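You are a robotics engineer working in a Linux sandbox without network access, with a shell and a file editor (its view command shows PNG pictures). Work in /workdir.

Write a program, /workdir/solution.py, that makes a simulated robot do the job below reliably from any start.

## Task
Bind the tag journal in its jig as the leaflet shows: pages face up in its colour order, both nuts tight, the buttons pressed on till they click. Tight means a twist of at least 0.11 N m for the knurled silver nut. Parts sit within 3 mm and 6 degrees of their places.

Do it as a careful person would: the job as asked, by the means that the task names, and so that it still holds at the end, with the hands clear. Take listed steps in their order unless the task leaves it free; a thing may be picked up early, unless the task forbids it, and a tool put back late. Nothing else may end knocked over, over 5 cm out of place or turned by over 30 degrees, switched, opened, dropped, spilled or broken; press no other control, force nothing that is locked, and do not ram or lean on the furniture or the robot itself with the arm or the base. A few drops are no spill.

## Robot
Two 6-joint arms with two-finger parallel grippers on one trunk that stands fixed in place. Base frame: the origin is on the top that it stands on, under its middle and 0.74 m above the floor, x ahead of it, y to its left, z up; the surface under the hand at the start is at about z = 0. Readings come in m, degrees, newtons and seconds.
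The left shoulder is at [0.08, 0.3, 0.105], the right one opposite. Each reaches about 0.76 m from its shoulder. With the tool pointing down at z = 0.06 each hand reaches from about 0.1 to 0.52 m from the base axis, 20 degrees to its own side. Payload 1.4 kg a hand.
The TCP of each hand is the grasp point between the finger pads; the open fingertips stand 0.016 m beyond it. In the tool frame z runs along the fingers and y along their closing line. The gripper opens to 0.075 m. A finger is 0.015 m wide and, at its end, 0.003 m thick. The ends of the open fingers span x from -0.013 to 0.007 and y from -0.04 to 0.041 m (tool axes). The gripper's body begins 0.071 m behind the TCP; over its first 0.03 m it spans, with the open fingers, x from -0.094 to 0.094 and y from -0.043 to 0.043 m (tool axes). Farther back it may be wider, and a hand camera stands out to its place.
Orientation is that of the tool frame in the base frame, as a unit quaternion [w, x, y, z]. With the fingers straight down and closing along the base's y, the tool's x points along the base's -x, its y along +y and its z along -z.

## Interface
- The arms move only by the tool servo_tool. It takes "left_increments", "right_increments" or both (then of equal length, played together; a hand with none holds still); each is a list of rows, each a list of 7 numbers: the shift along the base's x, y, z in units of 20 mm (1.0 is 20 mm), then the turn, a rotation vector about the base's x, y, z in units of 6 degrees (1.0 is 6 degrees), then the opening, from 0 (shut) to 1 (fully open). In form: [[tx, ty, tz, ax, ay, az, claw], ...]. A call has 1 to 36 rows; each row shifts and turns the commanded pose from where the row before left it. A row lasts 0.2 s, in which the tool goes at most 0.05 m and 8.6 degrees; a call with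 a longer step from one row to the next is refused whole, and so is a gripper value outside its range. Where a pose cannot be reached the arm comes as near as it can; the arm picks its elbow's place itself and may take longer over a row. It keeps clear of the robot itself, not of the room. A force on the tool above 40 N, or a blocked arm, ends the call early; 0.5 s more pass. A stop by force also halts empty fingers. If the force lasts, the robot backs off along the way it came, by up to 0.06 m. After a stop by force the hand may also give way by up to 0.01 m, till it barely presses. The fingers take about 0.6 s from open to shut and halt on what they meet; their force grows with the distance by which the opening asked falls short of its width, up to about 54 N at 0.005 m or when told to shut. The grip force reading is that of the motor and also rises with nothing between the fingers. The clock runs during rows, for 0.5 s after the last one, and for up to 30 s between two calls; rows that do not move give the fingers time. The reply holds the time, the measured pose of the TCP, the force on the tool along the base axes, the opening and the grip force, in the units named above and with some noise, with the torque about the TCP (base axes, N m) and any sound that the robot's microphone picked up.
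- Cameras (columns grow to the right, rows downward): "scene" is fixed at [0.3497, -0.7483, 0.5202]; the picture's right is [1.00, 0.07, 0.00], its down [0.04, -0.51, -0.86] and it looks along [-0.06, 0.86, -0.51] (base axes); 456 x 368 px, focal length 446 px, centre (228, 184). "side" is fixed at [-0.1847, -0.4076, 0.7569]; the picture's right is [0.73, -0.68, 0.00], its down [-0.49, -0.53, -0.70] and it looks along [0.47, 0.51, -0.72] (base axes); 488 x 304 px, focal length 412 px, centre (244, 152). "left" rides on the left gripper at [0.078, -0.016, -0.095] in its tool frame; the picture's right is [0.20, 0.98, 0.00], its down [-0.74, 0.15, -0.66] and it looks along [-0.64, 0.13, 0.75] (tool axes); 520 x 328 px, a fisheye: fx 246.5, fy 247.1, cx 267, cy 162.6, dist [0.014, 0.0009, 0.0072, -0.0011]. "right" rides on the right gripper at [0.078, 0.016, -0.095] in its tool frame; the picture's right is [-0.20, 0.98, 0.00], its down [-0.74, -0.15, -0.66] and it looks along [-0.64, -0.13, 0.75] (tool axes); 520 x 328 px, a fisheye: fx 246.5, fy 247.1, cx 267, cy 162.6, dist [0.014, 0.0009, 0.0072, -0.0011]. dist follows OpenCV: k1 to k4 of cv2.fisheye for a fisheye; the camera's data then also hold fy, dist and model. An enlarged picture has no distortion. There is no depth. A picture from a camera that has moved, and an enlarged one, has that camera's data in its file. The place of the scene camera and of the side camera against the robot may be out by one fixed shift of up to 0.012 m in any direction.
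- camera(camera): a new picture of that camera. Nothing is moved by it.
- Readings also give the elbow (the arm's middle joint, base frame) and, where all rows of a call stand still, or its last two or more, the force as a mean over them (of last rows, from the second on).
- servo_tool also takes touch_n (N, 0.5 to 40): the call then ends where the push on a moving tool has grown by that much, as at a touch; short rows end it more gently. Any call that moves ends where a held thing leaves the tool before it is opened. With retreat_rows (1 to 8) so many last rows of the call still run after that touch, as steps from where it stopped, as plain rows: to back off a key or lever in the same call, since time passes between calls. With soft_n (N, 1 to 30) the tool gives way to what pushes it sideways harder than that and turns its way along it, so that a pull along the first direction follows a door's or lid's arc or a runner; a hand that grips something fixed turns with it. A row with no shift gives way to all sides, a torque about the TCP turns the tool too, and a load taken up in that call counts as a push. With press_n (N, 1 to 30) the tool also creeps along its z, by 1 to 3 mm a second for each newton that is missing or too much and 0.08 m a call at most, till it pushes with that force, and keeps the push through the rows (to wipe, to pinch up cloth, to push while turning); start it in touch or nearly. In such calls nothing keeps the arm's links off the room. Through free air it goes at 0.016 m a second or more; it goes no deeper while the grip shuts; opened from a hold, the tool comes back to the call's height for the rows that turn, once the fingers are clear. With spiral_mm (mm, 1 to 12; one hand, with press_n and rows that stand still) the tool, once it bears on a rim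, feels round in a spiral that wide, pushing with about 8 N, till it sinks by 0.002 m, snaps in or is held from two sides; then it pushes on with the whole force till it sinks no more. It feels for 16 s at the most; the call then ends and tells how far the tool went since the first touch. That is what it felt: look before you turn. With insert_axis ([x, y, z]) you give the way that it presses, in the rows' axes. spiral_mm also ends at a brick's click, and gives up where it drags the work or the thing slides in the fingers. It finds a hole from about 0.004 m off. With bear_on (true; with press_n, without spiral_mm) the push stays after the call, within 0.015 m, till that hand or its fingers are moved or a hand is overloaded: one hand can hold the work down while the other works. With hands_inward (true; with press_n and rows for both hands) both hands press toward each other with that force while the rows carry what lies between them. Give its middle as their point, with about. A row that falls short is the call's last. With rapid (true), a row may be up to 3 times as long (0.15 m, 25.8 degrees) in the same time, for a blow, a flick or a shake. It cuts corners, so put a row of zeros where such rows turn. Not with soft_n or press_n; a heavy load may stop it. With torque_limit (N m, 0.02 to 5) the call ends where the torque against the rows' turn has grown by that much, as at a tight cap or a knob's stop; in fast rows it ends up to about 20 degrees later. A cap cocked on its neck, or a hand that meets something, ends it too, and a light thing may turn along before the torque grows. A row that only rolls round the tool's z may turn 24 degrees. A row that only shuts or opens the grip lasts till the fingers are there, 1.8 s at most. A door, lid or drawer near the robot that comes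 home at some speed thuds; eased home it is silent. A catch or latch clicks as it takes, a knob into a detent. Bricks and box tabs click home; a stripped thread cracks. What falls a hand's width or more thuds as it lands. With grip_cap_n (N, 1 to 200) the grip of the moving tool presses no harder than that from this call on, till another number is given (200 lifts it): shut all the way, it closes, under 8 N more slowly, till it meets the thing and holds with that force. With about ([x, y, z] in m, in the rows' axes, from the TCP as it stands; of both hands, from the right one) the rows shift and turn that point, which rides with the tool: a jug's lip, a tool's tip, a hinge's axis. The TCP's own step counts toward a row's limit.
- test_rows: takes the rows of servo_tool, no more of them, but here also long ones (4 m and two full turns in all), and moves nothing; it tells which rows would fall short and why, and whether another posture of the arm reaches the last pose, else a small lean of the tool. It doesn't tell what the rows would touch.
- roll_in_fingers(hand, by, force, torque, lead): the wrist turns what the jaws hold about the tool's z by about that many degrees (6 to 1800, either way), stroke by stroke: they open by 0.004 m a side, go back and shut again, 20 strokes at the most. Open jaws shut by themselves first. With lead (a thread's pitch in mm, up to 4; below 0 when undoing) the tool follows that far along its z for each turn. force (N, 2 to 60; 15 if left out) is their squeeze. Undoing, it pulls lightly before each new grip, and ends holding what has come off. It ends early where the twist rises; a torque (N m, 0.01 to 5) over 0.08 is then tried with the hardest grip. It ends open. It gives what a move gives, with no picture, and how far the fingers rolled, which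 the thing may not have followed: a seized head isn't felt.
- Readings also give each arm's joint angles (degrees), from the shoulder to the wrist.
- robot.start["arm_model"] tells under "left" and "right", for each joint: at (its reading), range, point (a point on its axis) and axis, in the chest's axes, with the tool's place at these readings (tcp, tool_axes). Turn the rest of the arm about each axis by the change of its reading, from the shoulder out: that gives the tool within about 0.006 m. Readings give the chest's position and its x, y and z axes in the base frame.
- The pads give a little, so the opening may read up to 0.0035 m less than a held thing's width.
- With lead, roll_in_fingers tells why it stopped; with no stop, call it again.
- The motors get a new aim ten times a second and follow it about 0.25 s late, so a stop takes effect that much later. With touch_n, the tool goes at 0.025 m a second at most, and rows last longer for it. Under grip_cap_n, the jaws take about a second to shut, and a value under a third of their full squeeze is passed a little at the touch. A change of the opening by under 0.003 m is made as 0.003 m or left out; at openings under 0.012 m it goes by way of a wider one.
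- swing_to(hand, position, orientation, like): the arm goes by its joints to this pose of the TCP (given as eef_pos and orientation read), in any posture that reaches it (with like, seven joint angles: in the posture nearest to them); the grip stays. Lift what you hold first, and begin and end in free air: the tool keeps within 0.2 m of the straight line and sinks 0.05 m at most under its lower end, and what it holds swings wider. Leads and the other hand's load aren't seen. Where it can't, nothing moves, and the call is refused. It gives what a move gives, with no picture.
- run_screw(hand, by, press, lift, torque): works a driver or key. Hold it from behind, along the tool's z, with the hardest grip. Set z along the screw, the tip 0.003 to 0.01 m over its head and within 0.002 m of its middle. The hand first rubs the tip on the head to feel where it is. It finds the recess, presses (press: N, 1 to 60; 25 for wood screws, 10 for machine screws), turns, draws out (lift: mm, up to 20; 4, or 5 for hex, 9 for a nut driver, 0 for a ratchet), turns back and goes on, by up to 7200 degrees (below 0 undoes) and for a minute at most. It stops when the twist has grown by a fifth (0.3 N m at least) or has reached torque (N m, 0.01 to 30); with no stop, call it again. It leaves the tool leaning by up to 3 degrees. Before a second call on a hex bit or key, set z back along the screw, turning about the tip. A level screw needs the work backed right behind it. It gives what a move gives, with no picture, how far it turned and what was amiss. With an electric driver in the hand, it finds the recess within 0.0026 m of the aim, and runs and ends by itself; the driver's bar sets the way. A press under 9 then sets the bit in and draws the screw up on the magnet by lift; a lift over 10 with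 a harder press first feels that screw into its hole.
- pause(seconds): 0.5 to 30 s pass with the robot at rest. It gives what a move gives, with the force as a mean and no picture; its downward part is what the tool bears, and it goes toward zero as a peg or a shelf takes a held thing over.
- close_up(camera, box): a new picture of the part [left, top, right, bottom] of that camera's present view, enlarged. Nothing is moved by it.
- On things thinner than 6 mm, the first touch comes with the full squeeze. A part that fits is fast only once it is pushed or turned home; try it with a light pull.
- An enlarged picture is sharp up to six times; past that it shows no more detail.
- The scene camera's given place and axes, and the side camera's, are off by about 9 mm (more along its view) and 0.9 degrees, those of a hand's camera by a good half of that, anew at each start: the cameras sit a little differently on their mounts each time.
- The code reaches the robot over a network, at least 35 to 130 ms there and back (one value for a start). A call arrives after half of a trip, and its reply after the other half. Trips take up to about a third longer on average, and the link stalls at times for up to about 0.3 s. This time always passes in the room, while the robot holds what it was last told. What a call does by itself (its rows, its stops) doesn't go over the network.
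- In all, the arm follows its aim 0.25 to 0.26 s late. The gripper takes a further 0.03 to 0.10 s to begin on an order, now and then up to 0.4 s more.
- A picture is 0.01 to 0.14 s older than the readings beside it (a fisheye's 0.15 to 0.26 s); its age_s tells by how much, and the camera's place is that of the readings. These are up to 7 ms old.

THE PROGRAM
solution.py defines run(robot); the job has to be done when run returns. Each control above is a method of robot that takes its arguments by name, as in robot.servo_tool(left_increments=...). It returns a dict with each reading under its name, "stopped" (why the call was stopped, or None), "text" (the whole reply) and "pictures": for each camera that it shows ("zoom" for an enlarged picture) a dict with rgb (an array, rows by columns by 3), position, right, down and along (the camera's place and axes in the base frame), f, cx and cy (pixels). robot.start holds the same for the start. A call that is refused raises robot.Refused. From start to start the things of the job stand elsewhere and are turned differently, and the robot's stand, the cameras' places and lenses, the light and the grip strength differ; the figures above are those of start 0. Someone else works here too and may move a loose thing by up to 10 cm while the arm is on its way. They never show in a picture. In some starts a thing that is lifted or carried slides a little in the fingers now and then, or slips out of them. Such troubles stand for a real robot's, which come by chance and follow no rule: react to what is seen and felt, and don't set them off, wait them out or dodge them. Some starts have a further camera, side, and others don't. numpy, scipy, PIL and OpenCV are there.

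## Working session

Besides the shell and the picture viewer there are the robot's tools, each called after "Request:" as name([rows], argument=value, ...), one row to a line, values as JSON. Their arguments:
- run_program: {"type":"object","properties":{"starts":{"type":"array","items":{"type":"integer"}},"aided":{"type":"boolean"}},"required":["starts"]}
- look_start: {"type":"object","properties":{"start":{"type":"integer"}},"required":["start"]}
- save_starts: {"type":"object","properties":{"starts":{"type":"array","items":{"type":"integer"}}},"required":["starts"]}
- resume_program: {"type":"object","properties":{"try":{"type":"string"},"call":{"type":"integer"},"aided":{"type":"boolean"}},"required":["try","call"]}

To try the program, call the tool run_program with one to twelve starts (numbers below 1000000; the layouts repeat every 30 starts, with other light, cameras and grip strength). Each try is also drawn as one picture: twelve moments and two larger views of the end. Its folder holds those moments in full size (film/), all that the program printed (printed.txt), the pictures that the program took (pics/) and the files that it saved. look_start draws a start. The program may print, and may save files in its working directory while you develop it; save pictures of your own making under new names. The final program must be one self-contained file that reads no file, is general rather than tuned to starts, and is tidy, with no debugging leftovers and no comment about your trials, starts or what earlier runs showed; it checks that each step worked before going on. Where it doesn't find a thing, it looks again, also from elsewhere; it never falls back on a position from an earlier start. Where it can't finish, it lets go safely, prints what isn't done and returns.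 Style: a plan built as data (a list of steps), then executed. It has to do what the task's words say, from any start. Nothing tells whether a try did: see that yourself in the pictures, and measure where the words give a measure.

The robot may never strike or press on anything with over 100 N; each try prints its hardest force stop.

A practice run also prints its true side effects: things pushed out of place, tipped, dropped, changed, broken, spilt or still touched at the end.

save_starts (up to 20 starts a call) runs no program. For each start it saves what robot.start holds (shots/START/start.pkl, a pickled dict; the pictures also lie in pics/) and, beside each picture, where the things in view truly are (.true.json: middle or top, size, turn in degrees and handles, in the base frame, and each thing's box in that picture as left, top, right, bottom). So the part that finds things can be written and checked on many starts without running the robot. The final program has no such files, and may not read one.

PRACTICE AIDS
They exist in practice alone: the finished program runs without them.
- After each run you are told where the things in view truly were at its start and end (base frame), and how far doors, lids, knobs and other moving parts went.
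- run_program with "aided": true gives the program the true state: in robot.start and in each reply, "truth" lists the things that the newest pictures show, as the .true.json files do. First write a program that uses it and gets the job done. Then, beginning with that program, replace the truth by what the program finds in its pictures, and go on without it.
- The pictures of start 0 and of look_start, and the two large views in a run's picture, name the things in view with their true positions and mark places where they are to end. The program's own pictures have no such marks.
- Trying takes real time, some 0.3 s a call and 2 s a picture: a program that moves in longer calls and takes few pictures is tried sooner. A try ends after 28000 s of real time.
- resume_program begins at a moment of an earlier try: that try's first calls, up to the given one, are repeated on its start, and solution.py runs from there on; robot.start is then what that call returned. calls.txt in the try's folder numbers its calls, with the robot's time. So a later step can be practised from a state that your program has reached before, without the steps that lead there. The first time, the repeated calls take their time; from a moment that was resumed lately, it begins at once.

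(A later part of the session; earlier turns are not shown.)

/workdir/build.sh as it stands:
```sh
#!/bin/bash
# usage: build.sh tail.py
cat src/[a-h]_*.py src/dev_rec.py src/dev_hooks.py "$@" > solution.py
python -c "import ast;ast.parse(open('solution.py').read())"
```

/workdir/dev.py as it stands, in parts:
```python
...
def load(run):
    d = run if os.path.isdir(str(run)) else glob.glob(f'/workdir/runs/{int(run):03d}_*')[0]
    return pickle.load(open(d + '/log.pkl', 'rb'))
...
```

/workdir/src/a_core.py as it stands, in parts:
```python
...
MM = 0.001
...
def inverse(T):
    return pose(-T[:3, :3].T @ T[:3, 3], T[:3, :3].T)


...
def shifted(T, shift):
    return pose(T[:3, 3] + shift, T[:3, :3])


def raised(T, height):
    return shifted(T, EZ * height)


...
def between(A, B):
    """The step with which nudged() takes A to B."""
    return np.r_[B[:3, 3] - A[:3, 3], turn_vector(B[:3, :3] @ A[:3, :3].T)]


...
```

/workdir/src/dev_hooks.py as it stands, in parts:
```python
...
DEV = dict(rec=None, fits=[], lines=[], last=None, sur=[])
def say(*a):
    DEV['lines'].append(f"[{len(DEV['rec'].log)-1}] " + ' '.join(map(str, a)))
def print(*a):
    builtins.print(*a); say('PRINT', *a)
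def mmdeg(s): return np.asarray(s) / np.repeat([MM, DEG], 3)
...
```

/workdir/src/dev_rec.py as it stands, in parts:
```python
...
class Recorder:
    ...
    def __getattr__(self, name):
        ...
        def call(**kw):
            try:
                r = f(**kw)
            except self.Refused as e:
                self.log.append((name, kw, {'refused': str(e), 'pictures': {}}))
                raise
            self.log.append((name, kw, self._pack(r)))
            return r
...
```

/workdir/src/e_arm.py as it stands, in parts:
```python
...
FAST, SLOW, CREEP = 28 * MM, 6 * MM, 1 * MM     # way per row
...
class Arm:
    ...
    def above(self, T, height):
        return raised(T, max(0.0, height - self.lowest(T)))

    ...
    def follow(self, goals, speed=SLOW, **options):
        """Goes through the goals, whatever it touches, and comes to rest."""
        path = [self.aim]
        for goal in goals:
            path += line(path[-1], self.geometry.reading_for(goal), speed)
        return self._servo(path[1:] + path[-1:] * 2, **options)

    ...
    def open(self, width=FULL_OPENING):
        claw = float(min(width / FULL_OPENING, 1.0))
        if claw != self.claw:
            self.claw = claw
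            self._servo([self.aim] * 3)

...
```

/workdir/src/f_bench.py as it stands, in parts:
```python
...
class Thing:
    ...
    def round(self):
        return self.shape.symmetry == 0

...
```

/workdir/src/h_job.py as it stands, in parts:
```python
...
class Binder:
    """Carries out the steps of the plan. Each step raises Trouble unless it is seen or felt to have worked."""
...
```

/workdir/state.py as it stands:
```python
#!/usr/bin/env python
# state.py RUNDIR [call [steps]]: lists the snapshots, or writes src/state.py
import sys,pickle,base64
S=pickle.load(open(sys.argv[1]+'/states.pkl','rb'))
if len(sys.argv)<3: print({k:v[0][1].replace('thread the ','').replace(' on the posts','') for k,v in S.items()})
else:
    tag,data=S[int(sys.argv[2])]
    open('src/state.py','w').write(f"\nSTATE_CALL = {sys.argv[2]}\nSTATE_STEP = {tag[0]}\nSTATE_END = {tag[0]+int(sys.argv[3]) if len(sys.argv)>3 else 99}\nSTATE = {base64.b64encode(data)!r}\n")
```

```bash
cd /workdir && ./tr.py 24 -g 'stopped|twist 0\.[1-9]|STEP t[ir]' -w 400 | sed 's/tool.*Mz/Mz/; s/(.* hand)://' | cut -c1-150; python - <<'E'
import pickle
L=pickle.load(open('/workdir/runs/024_start0/log.pkl','rb'))
for i in (772,790):
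    print(L[i][2]['stopped'])
E
./tr.py 24:0 1030..1048 1064..1085 -w 150 | grep -v 'obs . jig\|obs . posts'
```

```text
== runs/024_start0
[654] STEP tighten the first nut
[764] twist 0.1
[772] servo l 37 0.17 Mz -0.03 op 13.8 54.2 stopped in row 32  the torque grew by the amount asked; the commanded pose is 
[782] twist 0.167
[790] servo l 37 0.17 Mz 0.03 op 14.2 54.1 stopped in row 3  the torque grew by the amount asked; the commanded pose is n
[800] twist 0.24
[828] STEP tighten the second nut
[950] twist 0.117
[961] twist 0.103
[969] servo l 37 0.17 Mz -0.03 op 13.8 53.8 stopped in row 8  the torque grew by the amount asked; the commanded pose is n
[979] twist 0.197
[987] servo l 37 0.17 Mz -0.04 op 13.9 54.1 stopped in row 4  the torque grew by the amount asked; the commanded pose is n
[994] servo l 37 0.17 Mz -0.03 op 13.8 54.1 stopped in row 4  the torque grew by the amount asked; the commanded pose is n
[996] STEP try the first nut again
[1006] twist 0.437
[1013] servo l 37 0.17 Mz -0.01 op 13.8 54.3 stopped in row 4  the torque grew by the amount asked; the commanded pose is n
== runs/024_start1
[644] STEP tighten the first nut
[765] twist 0.157
[776] twist 0.203
[784] servo r 37 0.17 Mz 0.06 op 13.9 51.2 stopped in row 3  the torque grew by the amount asked; the commanded pose is 
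[794] twist 0.23
[822] STEP tighten the second nut
[944] twist 0.14
[952] servo r 37 0.17 Mz -0.02 op 13.9 50.6 stopped in row 7  the torque grew by the amount asked; the commanded pose is 
[959] servo r 37 0.17 Mz 0.01 op 14.0 50.9 stopped in row 35  the torque grew by the amount asked; the commanded pose is
[961] STEP try the first nut again
[969] servo r 37 0.17 Mz -0.03 op 13.9 51.0 stopped in row 6  the torque grew by the amount asked; the commanded pose is 
[976] servo r 37 0.17 Mz -0.03 op 13.9 51.2 stopped in row 7  the torque grew by the amount asked; the commanded pose is 
== runs/024_start2
[573] STEP tighten the first nut
[695] twist 0.167
[703] servo r 37 0.17 Mz 0.04 op 13.8 56.7 stopped in row 7  the torque grew by the amount asked; the commanded pose is 
[713] twist 0.14
[724] twist 0.25
[732] servo r 37 0.17 Mz 0.09 op 14.1 57.0 stopped in row 7  the torque grew by the amount asked; the commanded pose is 
stopped in row 32 (left hand): the torque grew by the amount asked; the commanded pose is now the measured one
stopped in row 3 (left hand): the torque grew by the amount asked; the commanded pose is now the measured one
[1030] servo r 23 tool [351.4 -33.1 88.3] lag [-0.6 1.0 0.1] F [3 2 1] Mz 0.03 op 16.5 53.8
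[1031] obs r teal button True q99 sh1.00 chi0 [0.0 0.1 0.2 -0.1 -0.2 -0.0] at [0.7 0.8 17.9] 
[1031] obs r red cover True q100 sh0.35 chi5 [1.2 0.6 -1.4 -0.5 -0.3 -1.1] at [348.4 34.5 45.2] T[1,0,2] y-91 t2
[1031] obs r stud True q95 sh1.00 chi3 [0.1 0.8 -0.6 -1.8 0.1 -0.0] at [347.5 -20.5 50.0] 
[1032] servo r 5 tool [346.2 -21.4 84.0] lag [-0.9 -0.6 1.2] F [-4 -4 -1] Mz 0.0 op 16.5 53.9
[1033] obs r teal button True q100 sh1.00 chi0 [-0.0 0.1 0.1 0.0 -0.1 -0.0] at [0.6 0.6 17.8] 
[1033] obs r red cover True q97 sh0.35 chi6 [-0.9 -0.3 -1.0 -0.2 0.1 0.1] at [348.3 34.7 44.9] T[1,0,2] y-91 t2
[1033] obs r stud None
[1034] servo r 8 tool [348.6 -20.5 79.6] lag [1.6 0.5 0.8] F [0 0 2] Mz 0.02 op 16.5 54.3
[1035] obs r teal button True q100 sh1.00 chi0 [-0.0 0.2 0.2 0.1 -0.1 -0.0] at [0.6 0.7 17.9] 
[1035] obs r red cover True q100 sh0.32 chi8 [0.8 0.1 -0.3 -0.1 -0.2 -0.0] at [348.4 34.8 44.8] T[0,0,2] y-91 t2
[1035] obs r stud None
[1036] servo r 5 tool [348.3 -21.1 77.3] lag [1.2 -0.1 0.7] F [1 0 1] Mz -0.04 op 16.5 54.2
[1037] obs r teal button True q100 sh1.00 chi0 [-0.0 0.1 0.2 0.1 -0.1 -0.0] at [0.6 0.6 17.7] 
[1037] obs r red cover True q100 sh0.33 chi2 [-0.2 0.0 -0.3 -0.1 -0.0 -0.0] at [348.4 34.8 44.7] T[1,0,2] y-91 t2
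[1037] obs r stud None
[1038] servo r 5 tool [347.4 -21.0 74.1] lag [0.4 0.2 -0.4] F [2 2 2] Mz -0.03 op 16.5 54.2
[1039] servo r 5 tool [346.9 -20.7 70.9] lag [0.1 0.6 -1.1] F [5 3 1] Mz 0.01 op 16.5 54.3
[1040] servo r 5 tool [347.1 -20.3 69.3] lag [0.2 1.3 -0.1] F [2 1 1] Mz 0.01 op 16.5 53.6
[1040] SINKS teal button True from [1.5 0.2 4.0] to [0.0 0.8 -4.2]
[1041] servo r 5 tool [347.4 -21.4 68.1] lag [0.5 0.8 0.7] F [4 3 4] Mz 0.02 op 16.5 53.6
[1042] servo r 5 tool [346.8 -20.6 67.6] lag [0.1 1.5 2.2] F [4 3 8] Mz 0.01 op 16.5 54.6
[1043] servo r 5 tool [346.8 -20.5 67.1] lag [-0.1 1.9 3.7] F [-3 -3 7] Mz 0.03 op 16.5 53.9
[1044] servo r 5 tool [347.0 -20.5 66.9] lag [-0.1 2.4 5.5] F [-1 -1 10] Mz -0.01 op 16.5 54.0
[1045] servo r 5 tool [346.5 -20.7 65.5] lag [-0.6 2.7 6.1] F [2 0 13] Mz 0.02 op 16.5 54.1 heard: snap
[1046] servo r 5 tool [346.6 -20.2 66.8] lag [-0.5 1.0 -0.7] F [-2 -2 -1] Mz 0.02 op 16.5 53.7
[1047] servo r 3 tool [346.8 -20.2 66.3] lag [-0.3 1.0 -1.3] F [3 2 2] Mz 0.04 op 27.5 0.1
[1048] servo r 6 tool [347.1 -19.9 88.2] lag [0.2 0.4 -2.9] F [1 0 -3] Mz -0.01 op 27.5 0.1
[1048] STATE 1048 (21, 'press on the teal button')
[1048] STEP press on the cream button
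[1048] WAY cream button [334.0 -297.4 14.0] [-0.0 0.0 57.0] right cost 9 z [0.0 -0.0 -57.0] x [0.1 1.0] op 48 
[1064] servo r 6 tool [347.4 -53.7 84.4] lag [0.8 2.1 1.4] F [-2 -2 1] Mz -0.03 op 28.4 53.7
[1065] obs r cream button True q100 sh1.00 chi0 [0.1 -0.2 0.4 -0.0 0.1 0.2] at [0.7 0.7 17.5] 
[1065] obs r red cover True q100 sh0.31 chi12 [1.2 -1.3 0.3 -0.4 -0.2 -0.0] at [348.3 34.8 44.6] T[0,0,2] y-91 t2
[1065] obs r stud None
[1066] servo r 7 tool [345.5 -54.9 77.4] lag [-1.4 1.0 -1.5] F [4 4 1] Mz -0.05 op 28.4 54.0
[1067] obs r cream button True q100 sh1.00 chi0 [0.1 -0.2 0.3 -0.0 0.1 0.2] at [0.7 0.7 17.2] 
[1067] obs r red cover True q91 sh0.33 chi5 [0.5 -0.5 0.8 -0.2 -0.0 0.0] at [348.3 34.7 44.7] T[0,0,2] y-91 t2
[1067] obs r stud None
[1068] servo r 4 tool [346.5 -55.2 77.0] lag [-0.4 0.7 -0.0] F [3 3 1] Mz -0.04 op 28.4 54.1
[1069] obs r cream button True q100 sh1.00 chi0 [0.1 -0.1 0.2 -0.0 0.1 0.2] at [0.7 0.7 17.2] 
[1069] obs r red cover True q91 sh0.34 chi7 [0.6 -1.2 0.5 -0.1 -0.1 -0.0] at [348.4 34.6 44.7] T[0,0,2] y-91 t2
[1069] obs r stud None
[1070] servo r 5 tool [346.9 -55.4 75.0] lag [-0.2 0.5 0.5] F [-2 -2 1] Mz 0.03 op 28.4 53.7
[1071] servo r 5 tool [348.0 -55.7 73.0] lag [0.9 0.6 1.0] F [-1 0 1] Mz -0.01 op 28.4 54.5
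[1072] servo r 5 tool [347.2 -56.8 70.3] lag [0.7 -0.3 0.8] F [-2 -1 1] Mz 0.04 op 28.4 54.0
[1072] SINKS cream button True from [-0.8 0.7 2.5] to [0.2 -0.8 -3.7]
[1073] servo r 5 tool [347.2 -57.0 68.5] lag [0.8 -0.8 1.0] F [-1 0 1] Mz 0.03 op 28.4 54.0
[1074] servo r 5 tool [346.8 -56.3 67.8] lag [0.6 -0.5 2.3] F [1 1 4] Mz 0.02 op 28.4 53.7
[1075] servo r 5 tool [347.5 -57.2 67.1] lag [1.2 -1.5 3.6] F [1 4 10] Mz 0.02 op 28.4 53.7
[1076] servo r 5 tool [347.6 -57.0 66.8] lag [1.6 -1.9 5.3] F [-4 -2 8] Mz 0.01 op 28.4 54.0
[1077] servo r 5 tool [346.9 -56.7 65.7] lag [1.2 -2.1 6.2] F [-1 1 12] Mz 0.02 op 28.4 54.2 heard: snap
[1078] servo r 5 tool [347.2 -56.7 68.1] lag [0.2 -0.5 0.1] F [-5 -5 -4] Mz -0.03 op 28.4 54.1
[1079] servo r 3 tool [347.6 -55.8 68.0] lag [0.6 0.4 -0.0] F [-1 -1 -1] Mz 0.01 op 40.4 0.1
[1080] servo r 7 tool [347.9 -56.0 91.1] lag [0.2 -0.1 -2.0] F [0 0 -2] Mz -0.03 op 40.4 0.1
[1080] STATE 1080 (22, 'press on the cream button')
[1080] STEP take the hands away
[1081] servo l 7 tool [270.6 459.9 125.3] lag [-0.3 -0.1 0.2] F [0 0 0] Mz 0.03 op 28.8 0.0
[1082] servo r 7 tool [348.7 -55.3 97.3] lag [0.8 0.7 -0.8] F [-1 -1 -2] Mz -0.03 op 40.4 0.1
[1083] servo l 3 tool [270.7 460.4 125.1] lag [-0.1 0.5 -0.1] F [-2 -1 -1] Mz 0.02 op 75.0 0.0
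[1084] servo r 32 tool [271.5 -461.3 126.3] lag [1.5 -1.0 1.2] F [3 -2 1] Mz 0.03 op 40.4 0.0
[1085] servo r 3 tool [270.1 -461.7 126.2] lag [-0.5 -0.9 0.5] F [2 -1 1] Mz -0.03 op 75.0 0.1
[1085] PRINT The journal is bound.
[1085] cpu 96
```

```bash
cd /workdir && python - <<'E'
import pickle,numpy as np
for s in (0,1,2):
    L=pickle.load(open(f'runs/024_start{s}/log.pkl','rb'))
    print('start',s)
    if s==0: print([t for t in L[700][2].get('truth',[]) or L[701][2].get('truth',[])][:2])
    last={}
    ev={}
    for i,(n,k,r) in enumerate(L):
        if n in('close_up','camera','start'):
            for t in r.get('truth',[]):
                key=t['name']
                v=(tuple(np.round(np.array(t['centre'])*1000).astype(int).tolist()),round(t['yaw']),round(t['tilt']))
                if ('red' in key or 'back' in key) and i>560 and last.get(key)!=v: ev.setdefault(key,[]).append((i,v))
                last[key]=v
    for k,v in ev.items(): print(' ',k,' '.join(f"{i}:{p[0]},{p[1]},{p[2]}/{y}/{t}" for i,(p,y,t) in v))
    print('  ',' | '.join(f"{k[:12]} {p[0]},{p[1]},{p[2]}/{y}/{t}" for k,(p,y,t) in last.items()))
E
```

```text
start 0
[{'name': 'black tag page', 'centre': [0.349, -0.02, 0.016], 'size': [0.125, 0.056, 0.006], 'yaw': -90.0, 'tilt': 0, 'foot_top_z': [0.013, 0.018]}, {'name': 'brown spacer strip', 'centre': [0.349, 0.034, 0.017], 'size': [0.016, 0.056, 0.003], 'yaw': -90.0, 'tilt': 0, 'foot_top_z': [0.015, 0.018]}]
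  red front cover 566:433,-195,47/-90/1 568:347,-69,79/-90/0 570:352,-19,78/-90/1 572:348,-20,72/-90/0 582:348,-20,50/-90/0 609:348,-20,50/-90/1 678:348,-20,50/-91/1 689:348,-20,51/-91/1 700:348,-19,51/-91/1 722:348,-20,51/-91/1 733:348,-19,51/-91/1 755:349,-19,51/-91/1 766:348,-20,51/-90/1 774:347,-20,50/-91/1 784:347,-20,50/-92/2 792:347,-19,50/-92/2 842:348,-19,50/-91/2 941:348,-18,50/-91/2 952:348,-19,50/-91/2 963:347,-19,50/-91/2 989:348,-19,50/-91/2 1008:347,-19,50/-91/2 1020:348,-19,50/-91/2
   black tag pa 350,-19,16/-90/0 | brown spacer 349,34,43/-90/1 | pink tag pag 348,-19,21/-91/0 | cream tag pa 350,-19,27/-89/0 | teal tag pag 349,-19,32/-90/0 | yellow tag p 349,-20,37/-90/1 | purple tag p 349,-20,43/-90/1 | red front co 348,-19,50/-91/2 | brass bindin 348,35,50/-91/1 | knurled silv 367,34,57/-144/0
start 1
  red front cover 565:349,-220,50/-89/0 596:349,-220,50/-89/1 657:349,-220,50/-90/1 679:349,-219,51/-89/1 712:348,-219,51/-89/1 756:347,-220,51/-89/1 767:347,-220,50/-90/1 778:347,-220,50/-91/2 847:348,-219,50/-90/2 954:348,-219,50/-89/2 964:348,-219,50/-90/2 971:349,-219,50/-89/2 981:349,-220,50/-89/2 990:349,-219,50/-89/2 1011:349,-220,50/-89/2
   black tag pa 348,-221,16/-90/0 | brown spacer 348,-168,43/-90/1 | pink tag pag 349,-220,21/-89/0 | cream tag pa 349,-221,27/-90/0 | teal tag pag 348,-221,32/-90/0 | yellow tag p 349,-221,37/-90/1 | purple tag p 349,-221,43/-90/1 | red front co 349,-220,50/-89/2 | brass bindin 348,-166,50/90/1 | knurled silv 330,-167,57/85/0
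start 2
  red front cover 573:348,-69,50/-91/1 587:346,-70,50/-91/1 598:346,-69,50/-91/1 609:346,-69,51/-91/1 697:346,-69,50/-92/1 715:346,-69,50/-92/2 726:346,-69,50/-93/2
   black tag pa 348,-70,16/-90/0 | brown spacer 348,-16,43/-92/1 | pink tag pag 347,-70,21/-91/0 | cream tag pa 347,-70,27/-91/0 | teal tag pag 347,-69,32/-91/0 | yellow tag p 347,-70,37/-91/1 | purple tag p 346,-70,43/-92/1 | red front co 346,-69,50/-93/2 | brass bindin 348,-16,50/-93/1 | knurled silv 132,-256,6/-108/0
```

```bash
cd /workdir && cat > off33.py <<'E'
# per-stroke true rotation of the nut
import pickle,numpy as np,sys,glob
for d in sorted(glob.glob(f'runs/{int(sys.argv[1]):03d}_start*')):
    L=pickle.load(open(d+'/log.pkl','rb')); out=[]; pend=None; yaw=None; lastpos=None
    tool=None
    for i,(n,k,r) in enumerate(L):
        if n=='servo_tool' and 'refused' not in r:
            side='left' if 'left_increments' in k else 'right'; tool=np.array(r[side+'_eef_pos'])
            if 'torque_limit' in k:
                rows=np.array(k[side+'_increments'])
                if r['stopped']: 
                    import re; m=int(re.search(r'row (\d+)',r['stopped'])[1]); rows=rows[:m]
                if pend is None: pend=[i,0,'',0,0]
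                pend[1]+=rows[:,5].sum()*6; pend[2]+='S' if r['stopped'] else ''; pend[3]=max(pend[3],r[side+'_moment'][2]); pend[4]=r[side+'_opening']*1000
        if n=='close_up':
            nuts=[t for t in r.get('truth',[]) if 'nut' in t['name'] and t['centre'][2]>.04]
            if nuts:
                cur={round(t['centre'][0]/.036-.0):t['yaw'] for t in nuts}
                cur={int(t['centre'][0]>np.mean([x['centre'][0] for x in r['truth'] if 'brass' in x['name']] or [0])):t['yaw'] for t in nuts}
                if pend and yaw:
                    dy=[(yaw[j]-cur[j]+30)%360-30 for j in cur if j in yaw]
                    out.append(f"{pend[0]}:{-pend[1]:.0f}{pend[2]}>{max(dy,key=abs):.0f}({pend[3]:.2f})"); pend=None
                yaw={**(yaw or {}),**cur}
    print(d,' '.join(out))
E
python off33.py 24
```

```text
runs/024_start0 662:204>201(0.09) 673:204>204(0.07) 684:204>203(0.05) 695:204>204(0.11) 706:204>199(0.05) 717:204>203(0.11) 728:204>198(0.08) 739:204>204(0.05) 750:204>203(0.05) 761:204>202(0.09) 772:186S>178(0.00) 779:204>84(0.18) 790:12S>3(0.03) 797:204>20(0.36) 837:204>196(0.06) 848:204>203(0.07) 859:204>204(0.07) 870:204>203(0.09) 881:204>199(0.08) 892:204>203(0.14) 903:204>203(0.04) 914:204>203(0.09) 925:204>203(0.06) 936:204>202(0.06) 947:204>200(0.12) 958:204>93(0.10) 969:42S>2(0.00) 976:204>19(0.28) 987:18S>1(0.00) 994:18S>2(0.00) 1003:204>43(0.47) 1013:18S>-1(0.00)
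runs/024_start1 652:204>200(0.05) 663:204>204(0.05) 674:204>201(0.04) 685:204>202(0.08) 696:204>202(0.07) 707:204>202(0.06) 718:204>202(0.08) 729:204>204(0.06) 740:204>202(0.06) 751:204>203(0.09) 762:204>198(0.24) 773:204>67(0.26) 784:12S>4(0.06) 791:204>19(0.27) 831:204>211(0.09) 842:204>203(0.04) 853:204>203(0.09) 864:204>204(0.05) 875:204>202(0.05) 886:204>203(0.10) 897:204>202(0.07) 908:204>204(0.07) 919:204>201(0.07) 930:204>204(0.06) 941:204>199(0.20) 952:36S>6(0.00) 959:204S>75(0.01) 969:30S>-1(0.00) 976:36S>2(0.00)
runs/024_start2 582:204>211(0.03) 593:204>203(0.09) 604:204>202(0.05) 615:204>203(0.10) 626:204>203(0.07) 637:204>203(0.06) 648:204>202(0.06) 659:204>203(0.06) 670:204>202(0.08) 681:204>203(0.09) 692:204>199(0.22) 703:36S>8(0.04) 710:204>56(0.17) 721:204>18(0.31) 732:36S>5(0.09)
```

```bash
cd /workdir && cat > off34.py <<'E'
# descent of each plate: bottom height over the jig (flex corrected) and force
import sys,glob,re
for d in sorted(glob.glob(f'runs/{int(sys.argv[1]):03d}_start{sys.argv[2] if len(sys.argv)>2 else "*"}')):
    print(d); on=False; loc=15; row=[]
    for l in open(d+'/trace.txt'):
        l=re.sub(r' +',' ',l).replace('[ ','[')
        m=re.search(r'STEP thread the (.*) on',l)
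        if m: name=m[1]
        elif 'STEP' in l: name='#'
        m=re.search(rf'obs . {name} True.* at \[(.*?)\]',l)
        if m and not on: loc=float(m[1].split()[2])
        if 'SINKS' in l and name in l and 'True' in l: on=True; row=[]
        m=re.search(r'servo (.) (\d+) .*tool \[(.*?)\] lag \[(.*?)\] F \[(.*?)\].* op (\S+)',l)
        if on and m:
            z=float(m[3].split()[2]); F=int(m[5].split()[2])
            if float(m[6])>60: on=False; print('  ',m[1],name[:8].ljust(8),' '.join(row))
            else: row.append(f"{z-loc-13+.22*max(F,0):.1f}/{F}")
E
python off34.py 24
```

```text
runs/024_start0
   l black pa 36.2/1 4.7/2
   l spacer   37.5/1 6.8/2
   r pink pag 42.9/12 41.7/5 42.2/9 41.4/5 42.3/10 41.4/4 42.9/12 41.1/3 9.8/2
   l spacer   42.5/10 41.2/4 42.3/10 41.3/4 42.6/10 41.4/4 42.5/11 40.7/2 11.4/2
   l cream pa 42.4/11 41.1/3 42.2/9 40.8/1 42.3/9 41.2/3 42.2/10 40.8/2 13.9/1
   l spacer   41.6/10 40.8/5 41.7/10 40.3/3 41.7/10 40.7/4 41.8/11 40.4/3 30.1/20
   l teal pag 45.7/13 44.4/7 45.6/14 44.4/7 45.7/14 45.3/12 45.6/14 44.4/7 42.6/29
   l teal pag 41.2/8 38.0/-2 36.5/1 20.5/1
   l spacer   41.4/8 40.6/3 41.7/9 40.3/2 41.5/8 40.4/2 41.8/9 40.8/3 21.8/1
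   l yellow p 41.8/10 40.5/3 41.8/11 40.5/3 41.8/10 40.9/4 42.0/10 40.7/3 30.2/11
   l spacer   42.4/10 41.5/5 42.2/9 41.0/3 42.4/11 40.9/3 42.1/9 40.7/2 39.6/18
   l purple p 46.4/15 45.3/8 46.4/14 45.5/9 46.3/15 45.5/9 46.4/14 45.4/8 46.1/22
   l spacer   42.1/10 40.7/3 42.1/10 41.1/5 42.1/10 40.8/4 42.0/10 37.7/-2 32.8/1
   r red cove 35.5/1 35.0/-1
   r brass ba 37.4/1 38.4/-2
runs/024_start1
   r black pa 43.6/14 42.5/9 43.2/13 42.2/7 43.4/14 42.0/7 43.5/14 42.2/7 4.8/2
   r spacer   42.9/13 42.1/9 37.8/5 7.1/2
   r pink pag 36.3/2 10.4/2
   r spacer   35.6/0 12.1/2
   r cream pa 35.2/2 16.2/1
   r spacer   38.4/7 36.0/-1 35.3/1 17.3/2
   r teal pag 43.0/15 42.0/9 42.3/12 41.9/9 42.6/13 41.7/8 42.6/13 41.3/5 34.3/27
   r teal pag 36.3/2 21.9/2
   r spacer   35.9/2 22.6/2
   r yellow p 42.2/11 36.7/-1 36.0/1 25.4/2
   r spacer   36.4/2 26.7/2
   r purple p 34.6/2 30.6/2
   r spacer   43.1/15 42.5/11 43.0/14 41.8/8 42.6/13 41.8/8 42.6/13 41.8/8 42.7/17
   r red cove 47.9/22 47.2/18 47.6/20 46.8/16 47.7/22 46.8/16 47.7/22 46.8/16 47.4/19
   r brass ba 36.4/1 37.5/-2
runs/024_start2
   l black pa 36.7/0 4.3/2
   l spacer   43.4/10 42.1/3 43.0/10 41.1/0 42.6/9 41.4/0 42.9/9 42.1/4 6.8/1
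   r pink pag 42.8/11 41.8/6 42.0/8 41.5/5 42.1/8 41.5/5 42.3/9 41.5/5 12.2/2
   l spacer   35.0/1 14.3/1
   l cream pa 35.9/1 14.9/2
   l spacer   42.2/10 40.9/3 42.3/11 41.9/7 42.4/10 41.1/4 42.3/11 41.1/4 17.5/4
   l teal pag 42.2/9 40.8/2 42.2/9 40.8/2 42.1/10 40.7/2 42.2/10 40.6/2 37.3/21
   r spacer   37.0/2 23.7/1
   l yellow p 36.6/0 25.8/1
   r spacer   35.5/2 29.2/2
   l purple p 36.4/1 31.7/1
   r spacer   42.6/11 41.7/5 41.7/6 35.8/-2 36.0/2 33.3/2
   r red cove 36.4/1 36.4/0
   r brass ba 38.7/5 37.8/0 38.1/3 38.1/-1
```

```bash
cd /workdir
python - <<'E'
import re
p='/workdir/src/dev_rec.py'; s=open(p).read()
s=s.replace("            try:\n                r = f(**kw)\n","            try:\n                t0 = time.time(); r = f(**kw); r['wall'] = time.time() - t0\n")
open(p,'w').write(s)
E
cat > /tmp/exp_peck.py <<'E'

def _lower_exp(self, arm, seat):
    grasp = inverse(arm.held.local); rng = np.random.default_rng(len(DEV['rec'].log))
    def at(h, sh): return shifted(raised(seat, h * MM - self.pile) @ grasp, sh)
    low = arm.above(raised(seat, 1.5 * MM) @ grasp, seat[2, 3] + MM)
    for k in range(60):
        speed = (2, 6, 12)[k % 3]; sh = np.r_[rng.uniform(-1.2, 1.2, 2), 0] * MM * (k % 2)
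        arm.follow([at(46.5, sh)], 4 * MM); top = between(at(0, 0), arm.tool)
        arm.follow([at(35.5, sh)], speed * MM); end = between(at(0, 0), arm.tool)
        ok = end[2] < 38 * MM
        say('PECK', arm.held.name, speed, sh[:2] / MM, mmdeg(top), end[:3] / MM, round(arm.thrust), ok)
        if ok and k >= 23: break
    arm.follow([low], 3 * CREEP)
Binder._lower = _lower_exp
E
./state.py runs/024_start0 110 4 && ./build.sh src/state.py /tmp/exp_peck.py
```

```text
(no output)
```

Request:
resume_program(try="024_start0", call=110, aided=true)

```text
start 0: the program ran to its end; ended at 2747 s after 1248 calls; force stops 0; side effects: none; picture: runs/025_start0/film.png
truly, at the start (base frame, m): black tag page middle [0.243, 0.295, 0.02], turned -90.0 degrees; brown spacer strip middle [0.233, 0.18, 0.019], turned -90.0 degrees; pink tag page middle [0.338, -0.195, 0.02], turned -90.0 degrees; brown spacer strip middle [0.233, 0.124, 0.019], turned -90.0 degrees; cream tag page middle [0.433, 0.145, 0.02], turned -90.0 degrees; brown spacer strip middle [0.233, 0.068, 0.019], turned -90.0 degrees; teal tag page middle [0.338, 0.295, 0.02], turned -90.0 degrees; brown spacer strip middle [0.233, 0.012, 0.019], turned -90.0 degrees; yellow tag page middle [0.338, 0.145, 0.02], turned -90.0 degrees; brown spacer strip middle [0.233, -0.044, 0.019], turned -90.0 degrees; purple tag page middle [0.433, 0.295, 0.02], turned -90.0 degrees; brown spacer strip middle [0.233, -0.1, 0.019], turned -90.0 degrees; red front cover middle [0.433, -0.195, 0.022], turned -90.0 degrees; brass binding bar middle [0.233, -0.18, 0.019], turned -90.0 degrees; knurled silver nut middle [0.11, 0.001, 0.006], turned 85.0 degrees; knurled silver nut middle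 [0.065, -0.1, 0.006], turned 15.0 degrees
truly, at the end (base frame, m): black tag page middle [0.349, -0.019, 0.016], turned -90.0 degrees; brown spacer strip middle [0.353, 0.052, 0.014], turned -90.0 degrees; pink tag page middle [0.349, -0.019, 0.021], turned -90.0 degrees; brown spacer strip middle [0.35, 0.068, 0.011], turned 94.0 degrees; cream tag page middle [0.352, -0.018, 0.046], turned -89.0 degrees; brown spacer strip middle [0.233, 0.068, 0.019], turned -90.0 degrees; teal tag page middle [0.338, 0.295, 0.02], turned -90.0 degrees; brown spacer strip middle [0.233, 0.012, 0.019], turned -90.0 degrees; yellow tag page middle [0.338, 0.145, 0.02], turned -90.0 degrees; brown spacer strip middle [0.233, -0.044, 0.019], turned -90.0 degrees; purple tag page middle [0.433, 0.295, 0.02], turned -90.0 degrees; brown spacer strip middle [0.233, -0.1, 0.019], turned -90.0 degrees; red front cover middle [0.433, -0.195, 0.022], turned -90.0 degrees; brass binding bar middle [0.233, -0.18, 0.019], turned -90.0 degrees; knurled silver nut middle [0.11, 0.001, 0.006], turned 85.0 degrees; knurled silver nut middle [0.065, -0.1, 0.006], turned 15.0 degrees
thread the pink page on the posts: the pink page is not seen in its place
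thread the cream page on the posts: the cream page is not seen in its place
thread the cream page on the posts: no cream page is to be seen
thread the cream page on the posts: no cream page is to be seen
thread the cream page on the posts: no cream page is to be seen
thread the cream page on the posts: no cream page is to be seen
undone ['thread the cream page on the posts']
```

```bash
cd /workdir && ./tr.py 25 -g 'PECK|SEATED|STEP|PRINT' -w 140 | sed 's/PECK//' | awk 'NR<=70'; python - <<'E'
import pickle,numpy as np
L=pickle.load(open('/workdir/runs/025_start0/log.pkl','rb'))
for name in ('servo_tool','close_up','camera'):
    w=[r['wall'] for n,k,r in L if n==name and 'wall' in r]; print(name,len(w),round(sum(w)),np.median(w))
X=[(len(k.get('left_increments') or k['right_increments']),1) for n,k,r in L if n=='servo_tool' and 'wall' in r]; y=[r['wall'] for n,k,r in L if n=='servo_tool' and 'wall' in r]
print(np.linalg.lstsq(np.array(X,float),y,rcond=None)[0])
E
```

```text
== runs/025_start0
[0] STEP thread the spacer on the posts
[25]  spacer 2 [-0.0 -0.0] [-0.0 0.3 46.6 0.2 -0.0 -0.0] [-0.3 -0.1 40.8] 10 False
[27]  spacer 6 [0.2 0.0] [0.6 -0.6 48.5 0.1 -0.3 -0.0] [0.3 0.1 41.2] 8 False
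[29]  spacer 12 [0.0 0.0] [0.5 -0.4 48.3 0.1 -0.3 -0.0] [0.2 0.5 37.8] 2 True
[31]  spacer 2 [0.9 -1.0] [1.3 -1.1 47.8 0.1 -0.3 -0.0] [0.2 -0.4 40.7] 9 False
[33]  spacer 6 [0.0 0.0] [0.4 -0.2 46.3 0.2 -0.2 -0.0] [0.3 1.2 40.6] 9 False
[35]  spacer 12 [0.5 -0.2] [1.0 0.2 49.4 0.2 -0.4 -0.0] [0.9 1.0 39.0] 2 False
[37]  spacer 2 [0.0 -0.0] [1.0 0.7 47.4 0.2 -0.4 -0.0] [0.6 0.8 41.4] 9 False
[39]  spacer 6 [0.7 0.2] [1.5 -0.1 49.8 0.2 -0.5 -0.0] [0.8 0.9 41.3] 8 False
[41]  spacer 12 [-0.0 -0.0] [1.0 0.4 49.1 0.1 -0.5 -0.0] [0.3 1.0 38.8] 2 False
[43]  spacer 2 [-0.3 -0.8] [0.6 0.9 47.5 0.2 -0.4 -0.0] [0.7 0.1 41.4] 7 False
[45]  spacer 6 [0.0 -0.0] [0.8 0.1 49.2 0.2 -0.4 -0.0] [1.2 0.6 41.3] 6 False
[47]  spacer 12 [0.5 -0.3] [1.6 -0.5 50.6 0.0 -0.5 0.1] [0.9 0.3 41.0] 2 False
[49]  spacer 2 [-0.0 0.0] [0.8 0.1 49.3 0.1 -0.3 -0.0] [0.1 1.2 38.2] 1 False
[51]  spacer 6 [0.6 -1.0] [2.5 -0.7 50.7 -0.1 -0.6 0.1] [1.8 0.0 46.8] 17 False
[53]  spacer 12 [-0.0 -0.0] [1.9 0.9 50.1 0.4 -0.9 0.1] [1.3 1.7 40.5] 4 False
[55]  spacer 2 [1.0 0.2] [2.2 1.8 50.2 0.4 -0.7 0.2] [2.0 2.2 47.1] 15 False
[57]  spacer 6 [-0.0 0.0] [1.7 1.5 51.5 0.2 -0.9 0.1] [1.1 2.4 46.3] 14 False
[59]  spacer 12 [-0.4 0.5] [1.2 2.7 49.9 0.5 -0.9 0.1] [1.1 2.5 46.7] 15 False
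[61]  spacer 2 [-0.0 -0.0] [2.1 1.5 51.4 0.3 -0.9 -0.0] [1.7 2.6 47.1] 14 False
[63]  spacer 6 [-0.9 0.8] [0.5 2.8 50.9 0.5 -0.9 -0.0] [0.5 4.2 47.2] 13 False
[65]  spacer 12 [-0.0 -0.0] [3.2 2.3 52.3 0.3 -0.9 0.2] [2.3 2.9 47.2] 14 False
[67]  spacer 2 [-0.7 0.7] [2.2 2.6 51.8 0.4 -0.9 0.1] [1.0 3.4 46.9] 14 False
[69]  spacer 6 [0.0 -0.0] [2.6 2.2 51.9 0.4 -0.9 0.1] [1.7 3.4 46.6] 15 False
[71]  spacer 12 [1.0 0.8] [3.5 2.1 52.3 0.3 -0.9 0.2] [2.5 2.8 46.8] 14 False
[73]  spacer 2 [-0.0 -0.0] [2.5 2.3 53.6 0.2 -1.0 0.1] [2.2 2.9 46.9] 13 False
[75]  spacer 6 [-1.0 -1.0] [1.9 1.3 52.4 0.4 -0.9 -0.0] [1.5 1.8 46.9] 10 False
[77]  spacer 12 [0.0 0.0] [3.0 1.6 52.6 0.3 -0.9 0.1] [2.3 2.5 47.2] 12 False
[79]  spacer 2 [0.4 -0.6] [3.7 1.4 53.3 0.3 -0.9 0.2] [1.8 2.8 47.1] 11 False
[81]  spacer 6 [0.0 -0.0] [3.2 2.6 52.7 0.4 -0.9 0.2] [2.4 3.2 47.1] 11 False
[83]  spacer 12 [-0.6 0.4] [3.1 2.9 54.0 0.3 -0.9 0.2] [2.0 3.4 47.1] 10 False
[85]  spacer 2 [-0.0 0.0] [2.9 2.9 53.6 0.3 -0.9 0.2] [2.0 3.7 47.0] 11 False
[87]  spacer 6 [-0.4 0.8] [2.8 3.6 53.8 0.3 -0.9 0.2] [2.0 4.3 47.1] 11 False
[89]  spacer 12 [0.0 0.0] [3.3 2.5 53.5 0.3 -0.9 0.2] [2.6 3.7 47.1] 11 False
[91]  spacer 2 [0.9 0.3] [3.8 3.4 53.9 0.3 -0.9 0.3] [3.5 3.6 47.3] 11 False
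[93]  spacer 6 [-0.0 -0.0] [3.5 3.0 54.4 0.3 -0.9 0.2] [2.6 4.1 47.0] 12 False
[95]  spacer 12 [0.7 -0.9] [4.5 2.1 54.6 0.3 -0.9 0.2] [3.7 3.1 47.4] 9 False
[97]  spacer 2 [0.0 0.0] [4.0 3.0 54.4 0.3 -0.9 0.2] [2.1 4.8 47.0] 11 False
[99]  spacer 6 [-1.1 -0.7] [3.0 2.9 54.8 0.4 -0.9 -0.0] [2.2 3.5 47.1] 9 False
[101]  spacer 12 [-0.0 -0.0] [4.3 2.9 55.1 0.3 -0.9 0.1] [3.6 3.8 47.4] 8 False
[103]  spacer 2 [0.4 0.6] [3.5 4.5 53.0 0.4 -0.8 0.1] [3.7 4.6 47.3] 10 False
[105]  spacer 6 [0.0 0.0] [3.5 3.6 55.1 0.4 -0.9 -0.0] [2.9 3.9 47.3] 8 False
[107]  spacer 12 [0.3 0.4] [3.2 4.9 54.1 0.4 -0.8 -0.0] [3.4 4.9 47.2] 8 False
[109]  spacer 2 [0.0 -0.0] [3.9 4.0 55.2 0.3 -0.9 -0.0] [3.0 3.9 47.4] 7 False
[111]  spacer 6 [-1.0 0.9] [2.1 4.5 54.2 0.4 -0.8 -0.1] [1.8 5.6 47.5] 8 False
[113]  spacer 12 [0.0 -0.0] [4.4 3.6 55.0 0.3 -0.9 -0.0] [3.3 4.1 47.4] 7 False
[115]  spacer 2 [-0.7 -1.0] [3.3 3.1 55.8 0.4 -0.9 -0.1] [2.0 4.5 47.4] 6 False
[117]  spacer 6 [0.0 -0.0] [3.4 4.7 55.7 0.4 -0.8 -0.0] [3.2 4.8 47.3] 2 False
[119]  spacer 12 [0.3 -0.2] [3.9 4.0 56.2 0.4 -0.9 -0.0] [2.8 4.2 47.3] 6 False
[121]  spacer 2 [-0.0 -0.0] [3.1 4.0 55.7 0.4 -0.8 -0.1] [3.2 5.5 47.7] 7 False
[123]  spacer 6 [-0.5 0.3] [3.5 4.7 55.7 0.4 -0.9 -0.0] [2.6 6.3 47.4] 8 False
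[125]  spacer 12 [0.0 -0.0] [4.5 5.3 57.4 0.4 -0.9 0.1] [3.3 6.2 47.4] 3 False
[127]  spacer 2 [0.6 0.8] [4.6 5.1 57.8 0.3 -0.9 0.1] [3.9 6.1 47.3] 7 False
[129]  spacer 6 [0.0 0.0] [4.4 5.0 57.6 0.4 -0.9 0.1] [4.1 5.6 47.5] 5 False
[131]  spacer 12 [0.5 0.2] [5.0 4.8 57.6 0.4 -0.9 0.1] [3.5 5.4 47.8] 5 False
[133]  spacer 2 [-0.0 -0.0] [3.4 4.5 56.6 0.4 -0.8 -0.1] [3.8 6.0 47.9] 1 False
[135]  spacer 6 [-0.4 -0.3] [3.6 5.3 57.4 0.4 -0.8 -0.0] [3.5 5.7 47.7] 3 False
[137]  spacer 12 [-0.0 -0.0] [4.3 5.5 56.9 0.3 -0.7 -0.0] [3.5 6.7 47.4] 6 False
[139]  spacer 2 [-1.0 -0.5] [4.0 5.8 56.6 0.4 -0.8 -0.0] [3.0 6.3 47.8] 4 False
[141]  spacer 6 [0.0 -0.0] [4.5 6.2 57.7 0.4 -0.9 0.1] [4.2 6.6 47.6] 3 False
[143]  spacer 12 [0.6 0.9] [4.9 7.0 57.2 0.4 -0.8 0.1] [5.3 7.6 48.2] 2 False
[147] SEATED spacer [-0.4 -2.4 0.8 0.5 -0.1 -0.2]
[147] STEP thread the pink page on the posts
[176]  pink page 2 [0.0 0.0] [1.2 0.2 46.1 0.0 -0.1 -0.1] [0.0 -0.7 36.2] 1 True
[178]  pink page 6 [-1.0 -1.1] [0.4 -1.5 45.4 -0.3 0.1 -0.2] [-0.5 -1.7 40.7] 11 False
[180]  pink page 12 [-0.0 -0.0] [1.1 -0.6 46.6 0.1 0.1 -0.2] [0.3 -1.4 35.2] 1 True
[182]  pink page 2 [0.7 -0.7] [1.6 -1.8 46.7 -0.1 0.1 -0.4] [0.8 -1.5 40.6] 10 False
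[184]  pink page 6 [-0.0 -0.0] [1.2 -0.1 47.3 -0.0 0.2 -0.2] [0.4 0.0 40.8] 7 False
[186]  pink page 12 [0.5 0.7] [1.3 0.5 47.9 -0.2 0.3 -0.1] [1.1 -0.4 36.1] 2 True
servo_tool 936 2337 2.4413070678710938
close_up 158 142 0.7240955829620361
camera 154 83 0.5201029777526855
[0.04540409 2.07639407]
```

```bash
cd /workdir && ./tr.py 25 -g 'PECK|SEATED|STEP|PRINT|SINKS' -w 200 | python -c "
import sys,re
for l in sys.stdin:
    m=re.search(r'PECK (\D+) (\d+) \[(.*?)\] \[(.*?)\] \[(.*?)\] (\S+)',l)
    if not m: print('\n'+l.strip()[:90]); continue
    top=float(m[4].split()[2]); end=float(m[5].split()[2])
    if top<51: print(f'{m[2]}:{top:.0f}>{end:.0f}/{m[6]}',end=' ')
"; python - <<'E'
import pickle,numpy as np
L=pickle.load(open('/workdir/runs/025_start0/log.pkl','rb'))
n,k,r=L[29]; print(k); print(r['text'][:1500])
E
```

```text
== runs/025_start0

[0] STEP thread the spacer on the posts

[23] SINKS spacer True from [0.2 0.6 2.5] to [-0.5 0.2 -3.6]
2:47>41/10 6:48>41/8 12:48>38/2 2:48>41/9 6:46>41/9 12:49>39/2 2:47>41/9 6:50>41/8 12:49>39/2 2:48>41/7 6:49>41/6 12:51>41/2 2:49>38/1 6:51>47/17 12:50>40/4 2:50>47/15 12:50>47/15 6:51>47/13 
[147] SEATED spacer [-0.4 -2.4 0.8 0.5 -0.1 -0.2]

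[147] STEP thread the pink page on the posts

[174] SINKS pink page True from [-0.6 0.4 4.3] to [0.1 -1.1 -7.6]
2:46>36/1 6:45>41/11 12:47>35/1 2:47>41/10 6:47>41/7 12:48>36/2 2:44>41/8 6:47>37/2 12:48>35/1 2:47>36/0 6:48>41/10 12:48>36/1 2:46>38/2 6:47>41/8 12:49>41/9 2:48>41/8 6:49>39/1 12:50>39/1 2:49>39/1 6:49>41/8 12:49>37/1 2:48>38/1 6:49>39/1 12:48>38/1 2:48>39/1 6:49>41/7 12:50>41/6 2:51>40/1 6:50>40/2 12:51>41/2 2:50>39/1 6:51>41/6 12:51>39/0 6:50>40/1 12:50>41/5 
[301] PRINT thread the pink page on the posts: the pink page is not seen in its place

[332] SINKS pink page True from [0.1 0.7 2.7] to [-0.2 0.3 -5.5]
2:47>41/9 6:46>38/2 12:47>38/2 2:46>38/2 6:47>38/1 12:47>39/2 2:48>39/2 6:47>39/2 12:47>39/1 2:46>39/2 6:48>39/2 12:48>41/8 2:47>39/2 6:49>40/2 12:47>39/1 2:49>40/2 6:48>41/1 12:48>41/6 2:50>40/2 6:50>41/2 12:49>40/2 2:50>41/2 6:51>41/2 12:50>47/16 12:50>41/5 6:50>42/2 6:51>43/2 2:50>42/1 
[456] SEATED pink page [0.3 0.7 0.6 0.1 0.1 -0.2]

[456] STEP thread the spacer on the posts

[483] SINKS spacer True from [0.5 -0.5 4.0] to [0.0 -0.2 -6.4]
2:47>40/8 6:49>40/9 12:48>40/9 2:48>40/8 6:47>38/1 12:47>40/8 2:48>37/1 6:47>40/9 12:49>38/1 2:48>40/8 6:49>39/2 12:48>40/6 2:50>41/2 6:48>40/7 12:49>46/15 2:50>46/16 6:51>41/2 12:49>40/2 2:51>39/-1 6:50>39/1 12:49>40/1 2:49>42/2 6:51>42/2 12:50>40/3 6:50>40/1 12:50>41/1 2:49>40/1 6:50>40/1 6:51>40/2 
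[609] SEATED spacer [-0.0 3.4 -1.8 -3.9 -0.5 0.3]

[609] STEP thread the cream page on the posts

[632] SINKS cream page True from [-0.3 0.4 2.5] to [0.2 -0.1 -3.7]
2:47>40/9 6:47>38/1 12:48>39/1 2:48>40/10 6:49>41/5 12:48>40/6 2:48>41/7 6:48>40/9 12:47>41/6 2:49>40/5 6:50>40/6 12:48>38/1 2:49>41/3 6:50>40/4 12:49>39/1 2:50>39/1 6:48>39/1 12:49>41/4 2:50>41/2 12:51>41/1 2:49>41/2 6:51>41/1 12:50>40/4 6:50>41/1 12:50>41/2 6:50>43/2 
[759] PRINT thread the cream page on the posts: the cream page is not seen in its place

[881] PRINT thread the cream page on the posts: no cream page is to be seen

[1005] PRINT thread the cream page on the posts: no cream page is to be seen

[1126] PRINT thread the cream page on the posts: no cream page is to be seen

[1246] PRINT thread the cream page on the posts: no cream page is to be seen

[1246] STEP take the hands away

[1248] PRINT undone ['thread the cream page on the posts']
{'left_increments': [[-0.0031120719919230933, -0.011548108746464725, -0.5505611660716732, -0.00012654644381487697, 0.0006376672433213957, -0.0004283175005238948, 0.0], [0.0, 0.0, 0.0, 0.0, 0.0, 0.0, 0.0], [0.0, 0.0, 0.0, 0.0, 0.0, 0.0, 0.0]]}
time_s: 233.9
left_eef_pos: [0.3465, 0.0348, 0.0692]
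left_orientation: [0.005, 0.688, 0.726, -0.01]
left_force: [1.1, -0.6, 1.0]
left_mean force: [1.19, -1.38, 1.6]
left_moment: [-0.02, 0.04, 0.0]
left_opening: 0.0553
left_finger_force: 26.4
left_joint angles: [46.5, 34.3, 0.0, 72.3, 72.8, 88.9, -40.4]
left_elbow: [0.1762, 0.177, 0.3231]
right_eef_pos: [0.2721, -0.46, 0.1221]
right_orientation: [0.005, -0.514, 0.858, 0.01]
right_force: [-0.2, -0.5, 0.7]
right_mean force: [-0.21, 0.07, -0.15]
right_moment: [0.01, 0.0, 0.07]
right_opening: 0.075
right_finger_force: 0.1
right_joint angles: [-28.2, -1.4, 0.0, 106.5, 75.7, 88.9, -90.0]
right_elbow: [0.0721, -0.306, 0.3689]
left joints allow a turn about the tool's z of: [70.0, -160.0]
chest position: [0.0, -0.0001, 0.1051]
chest axes: [[1.0, 0.0, 0.0], [0.0, 1.0, 0.0], [0.0, 0.0, 1.0]]
```

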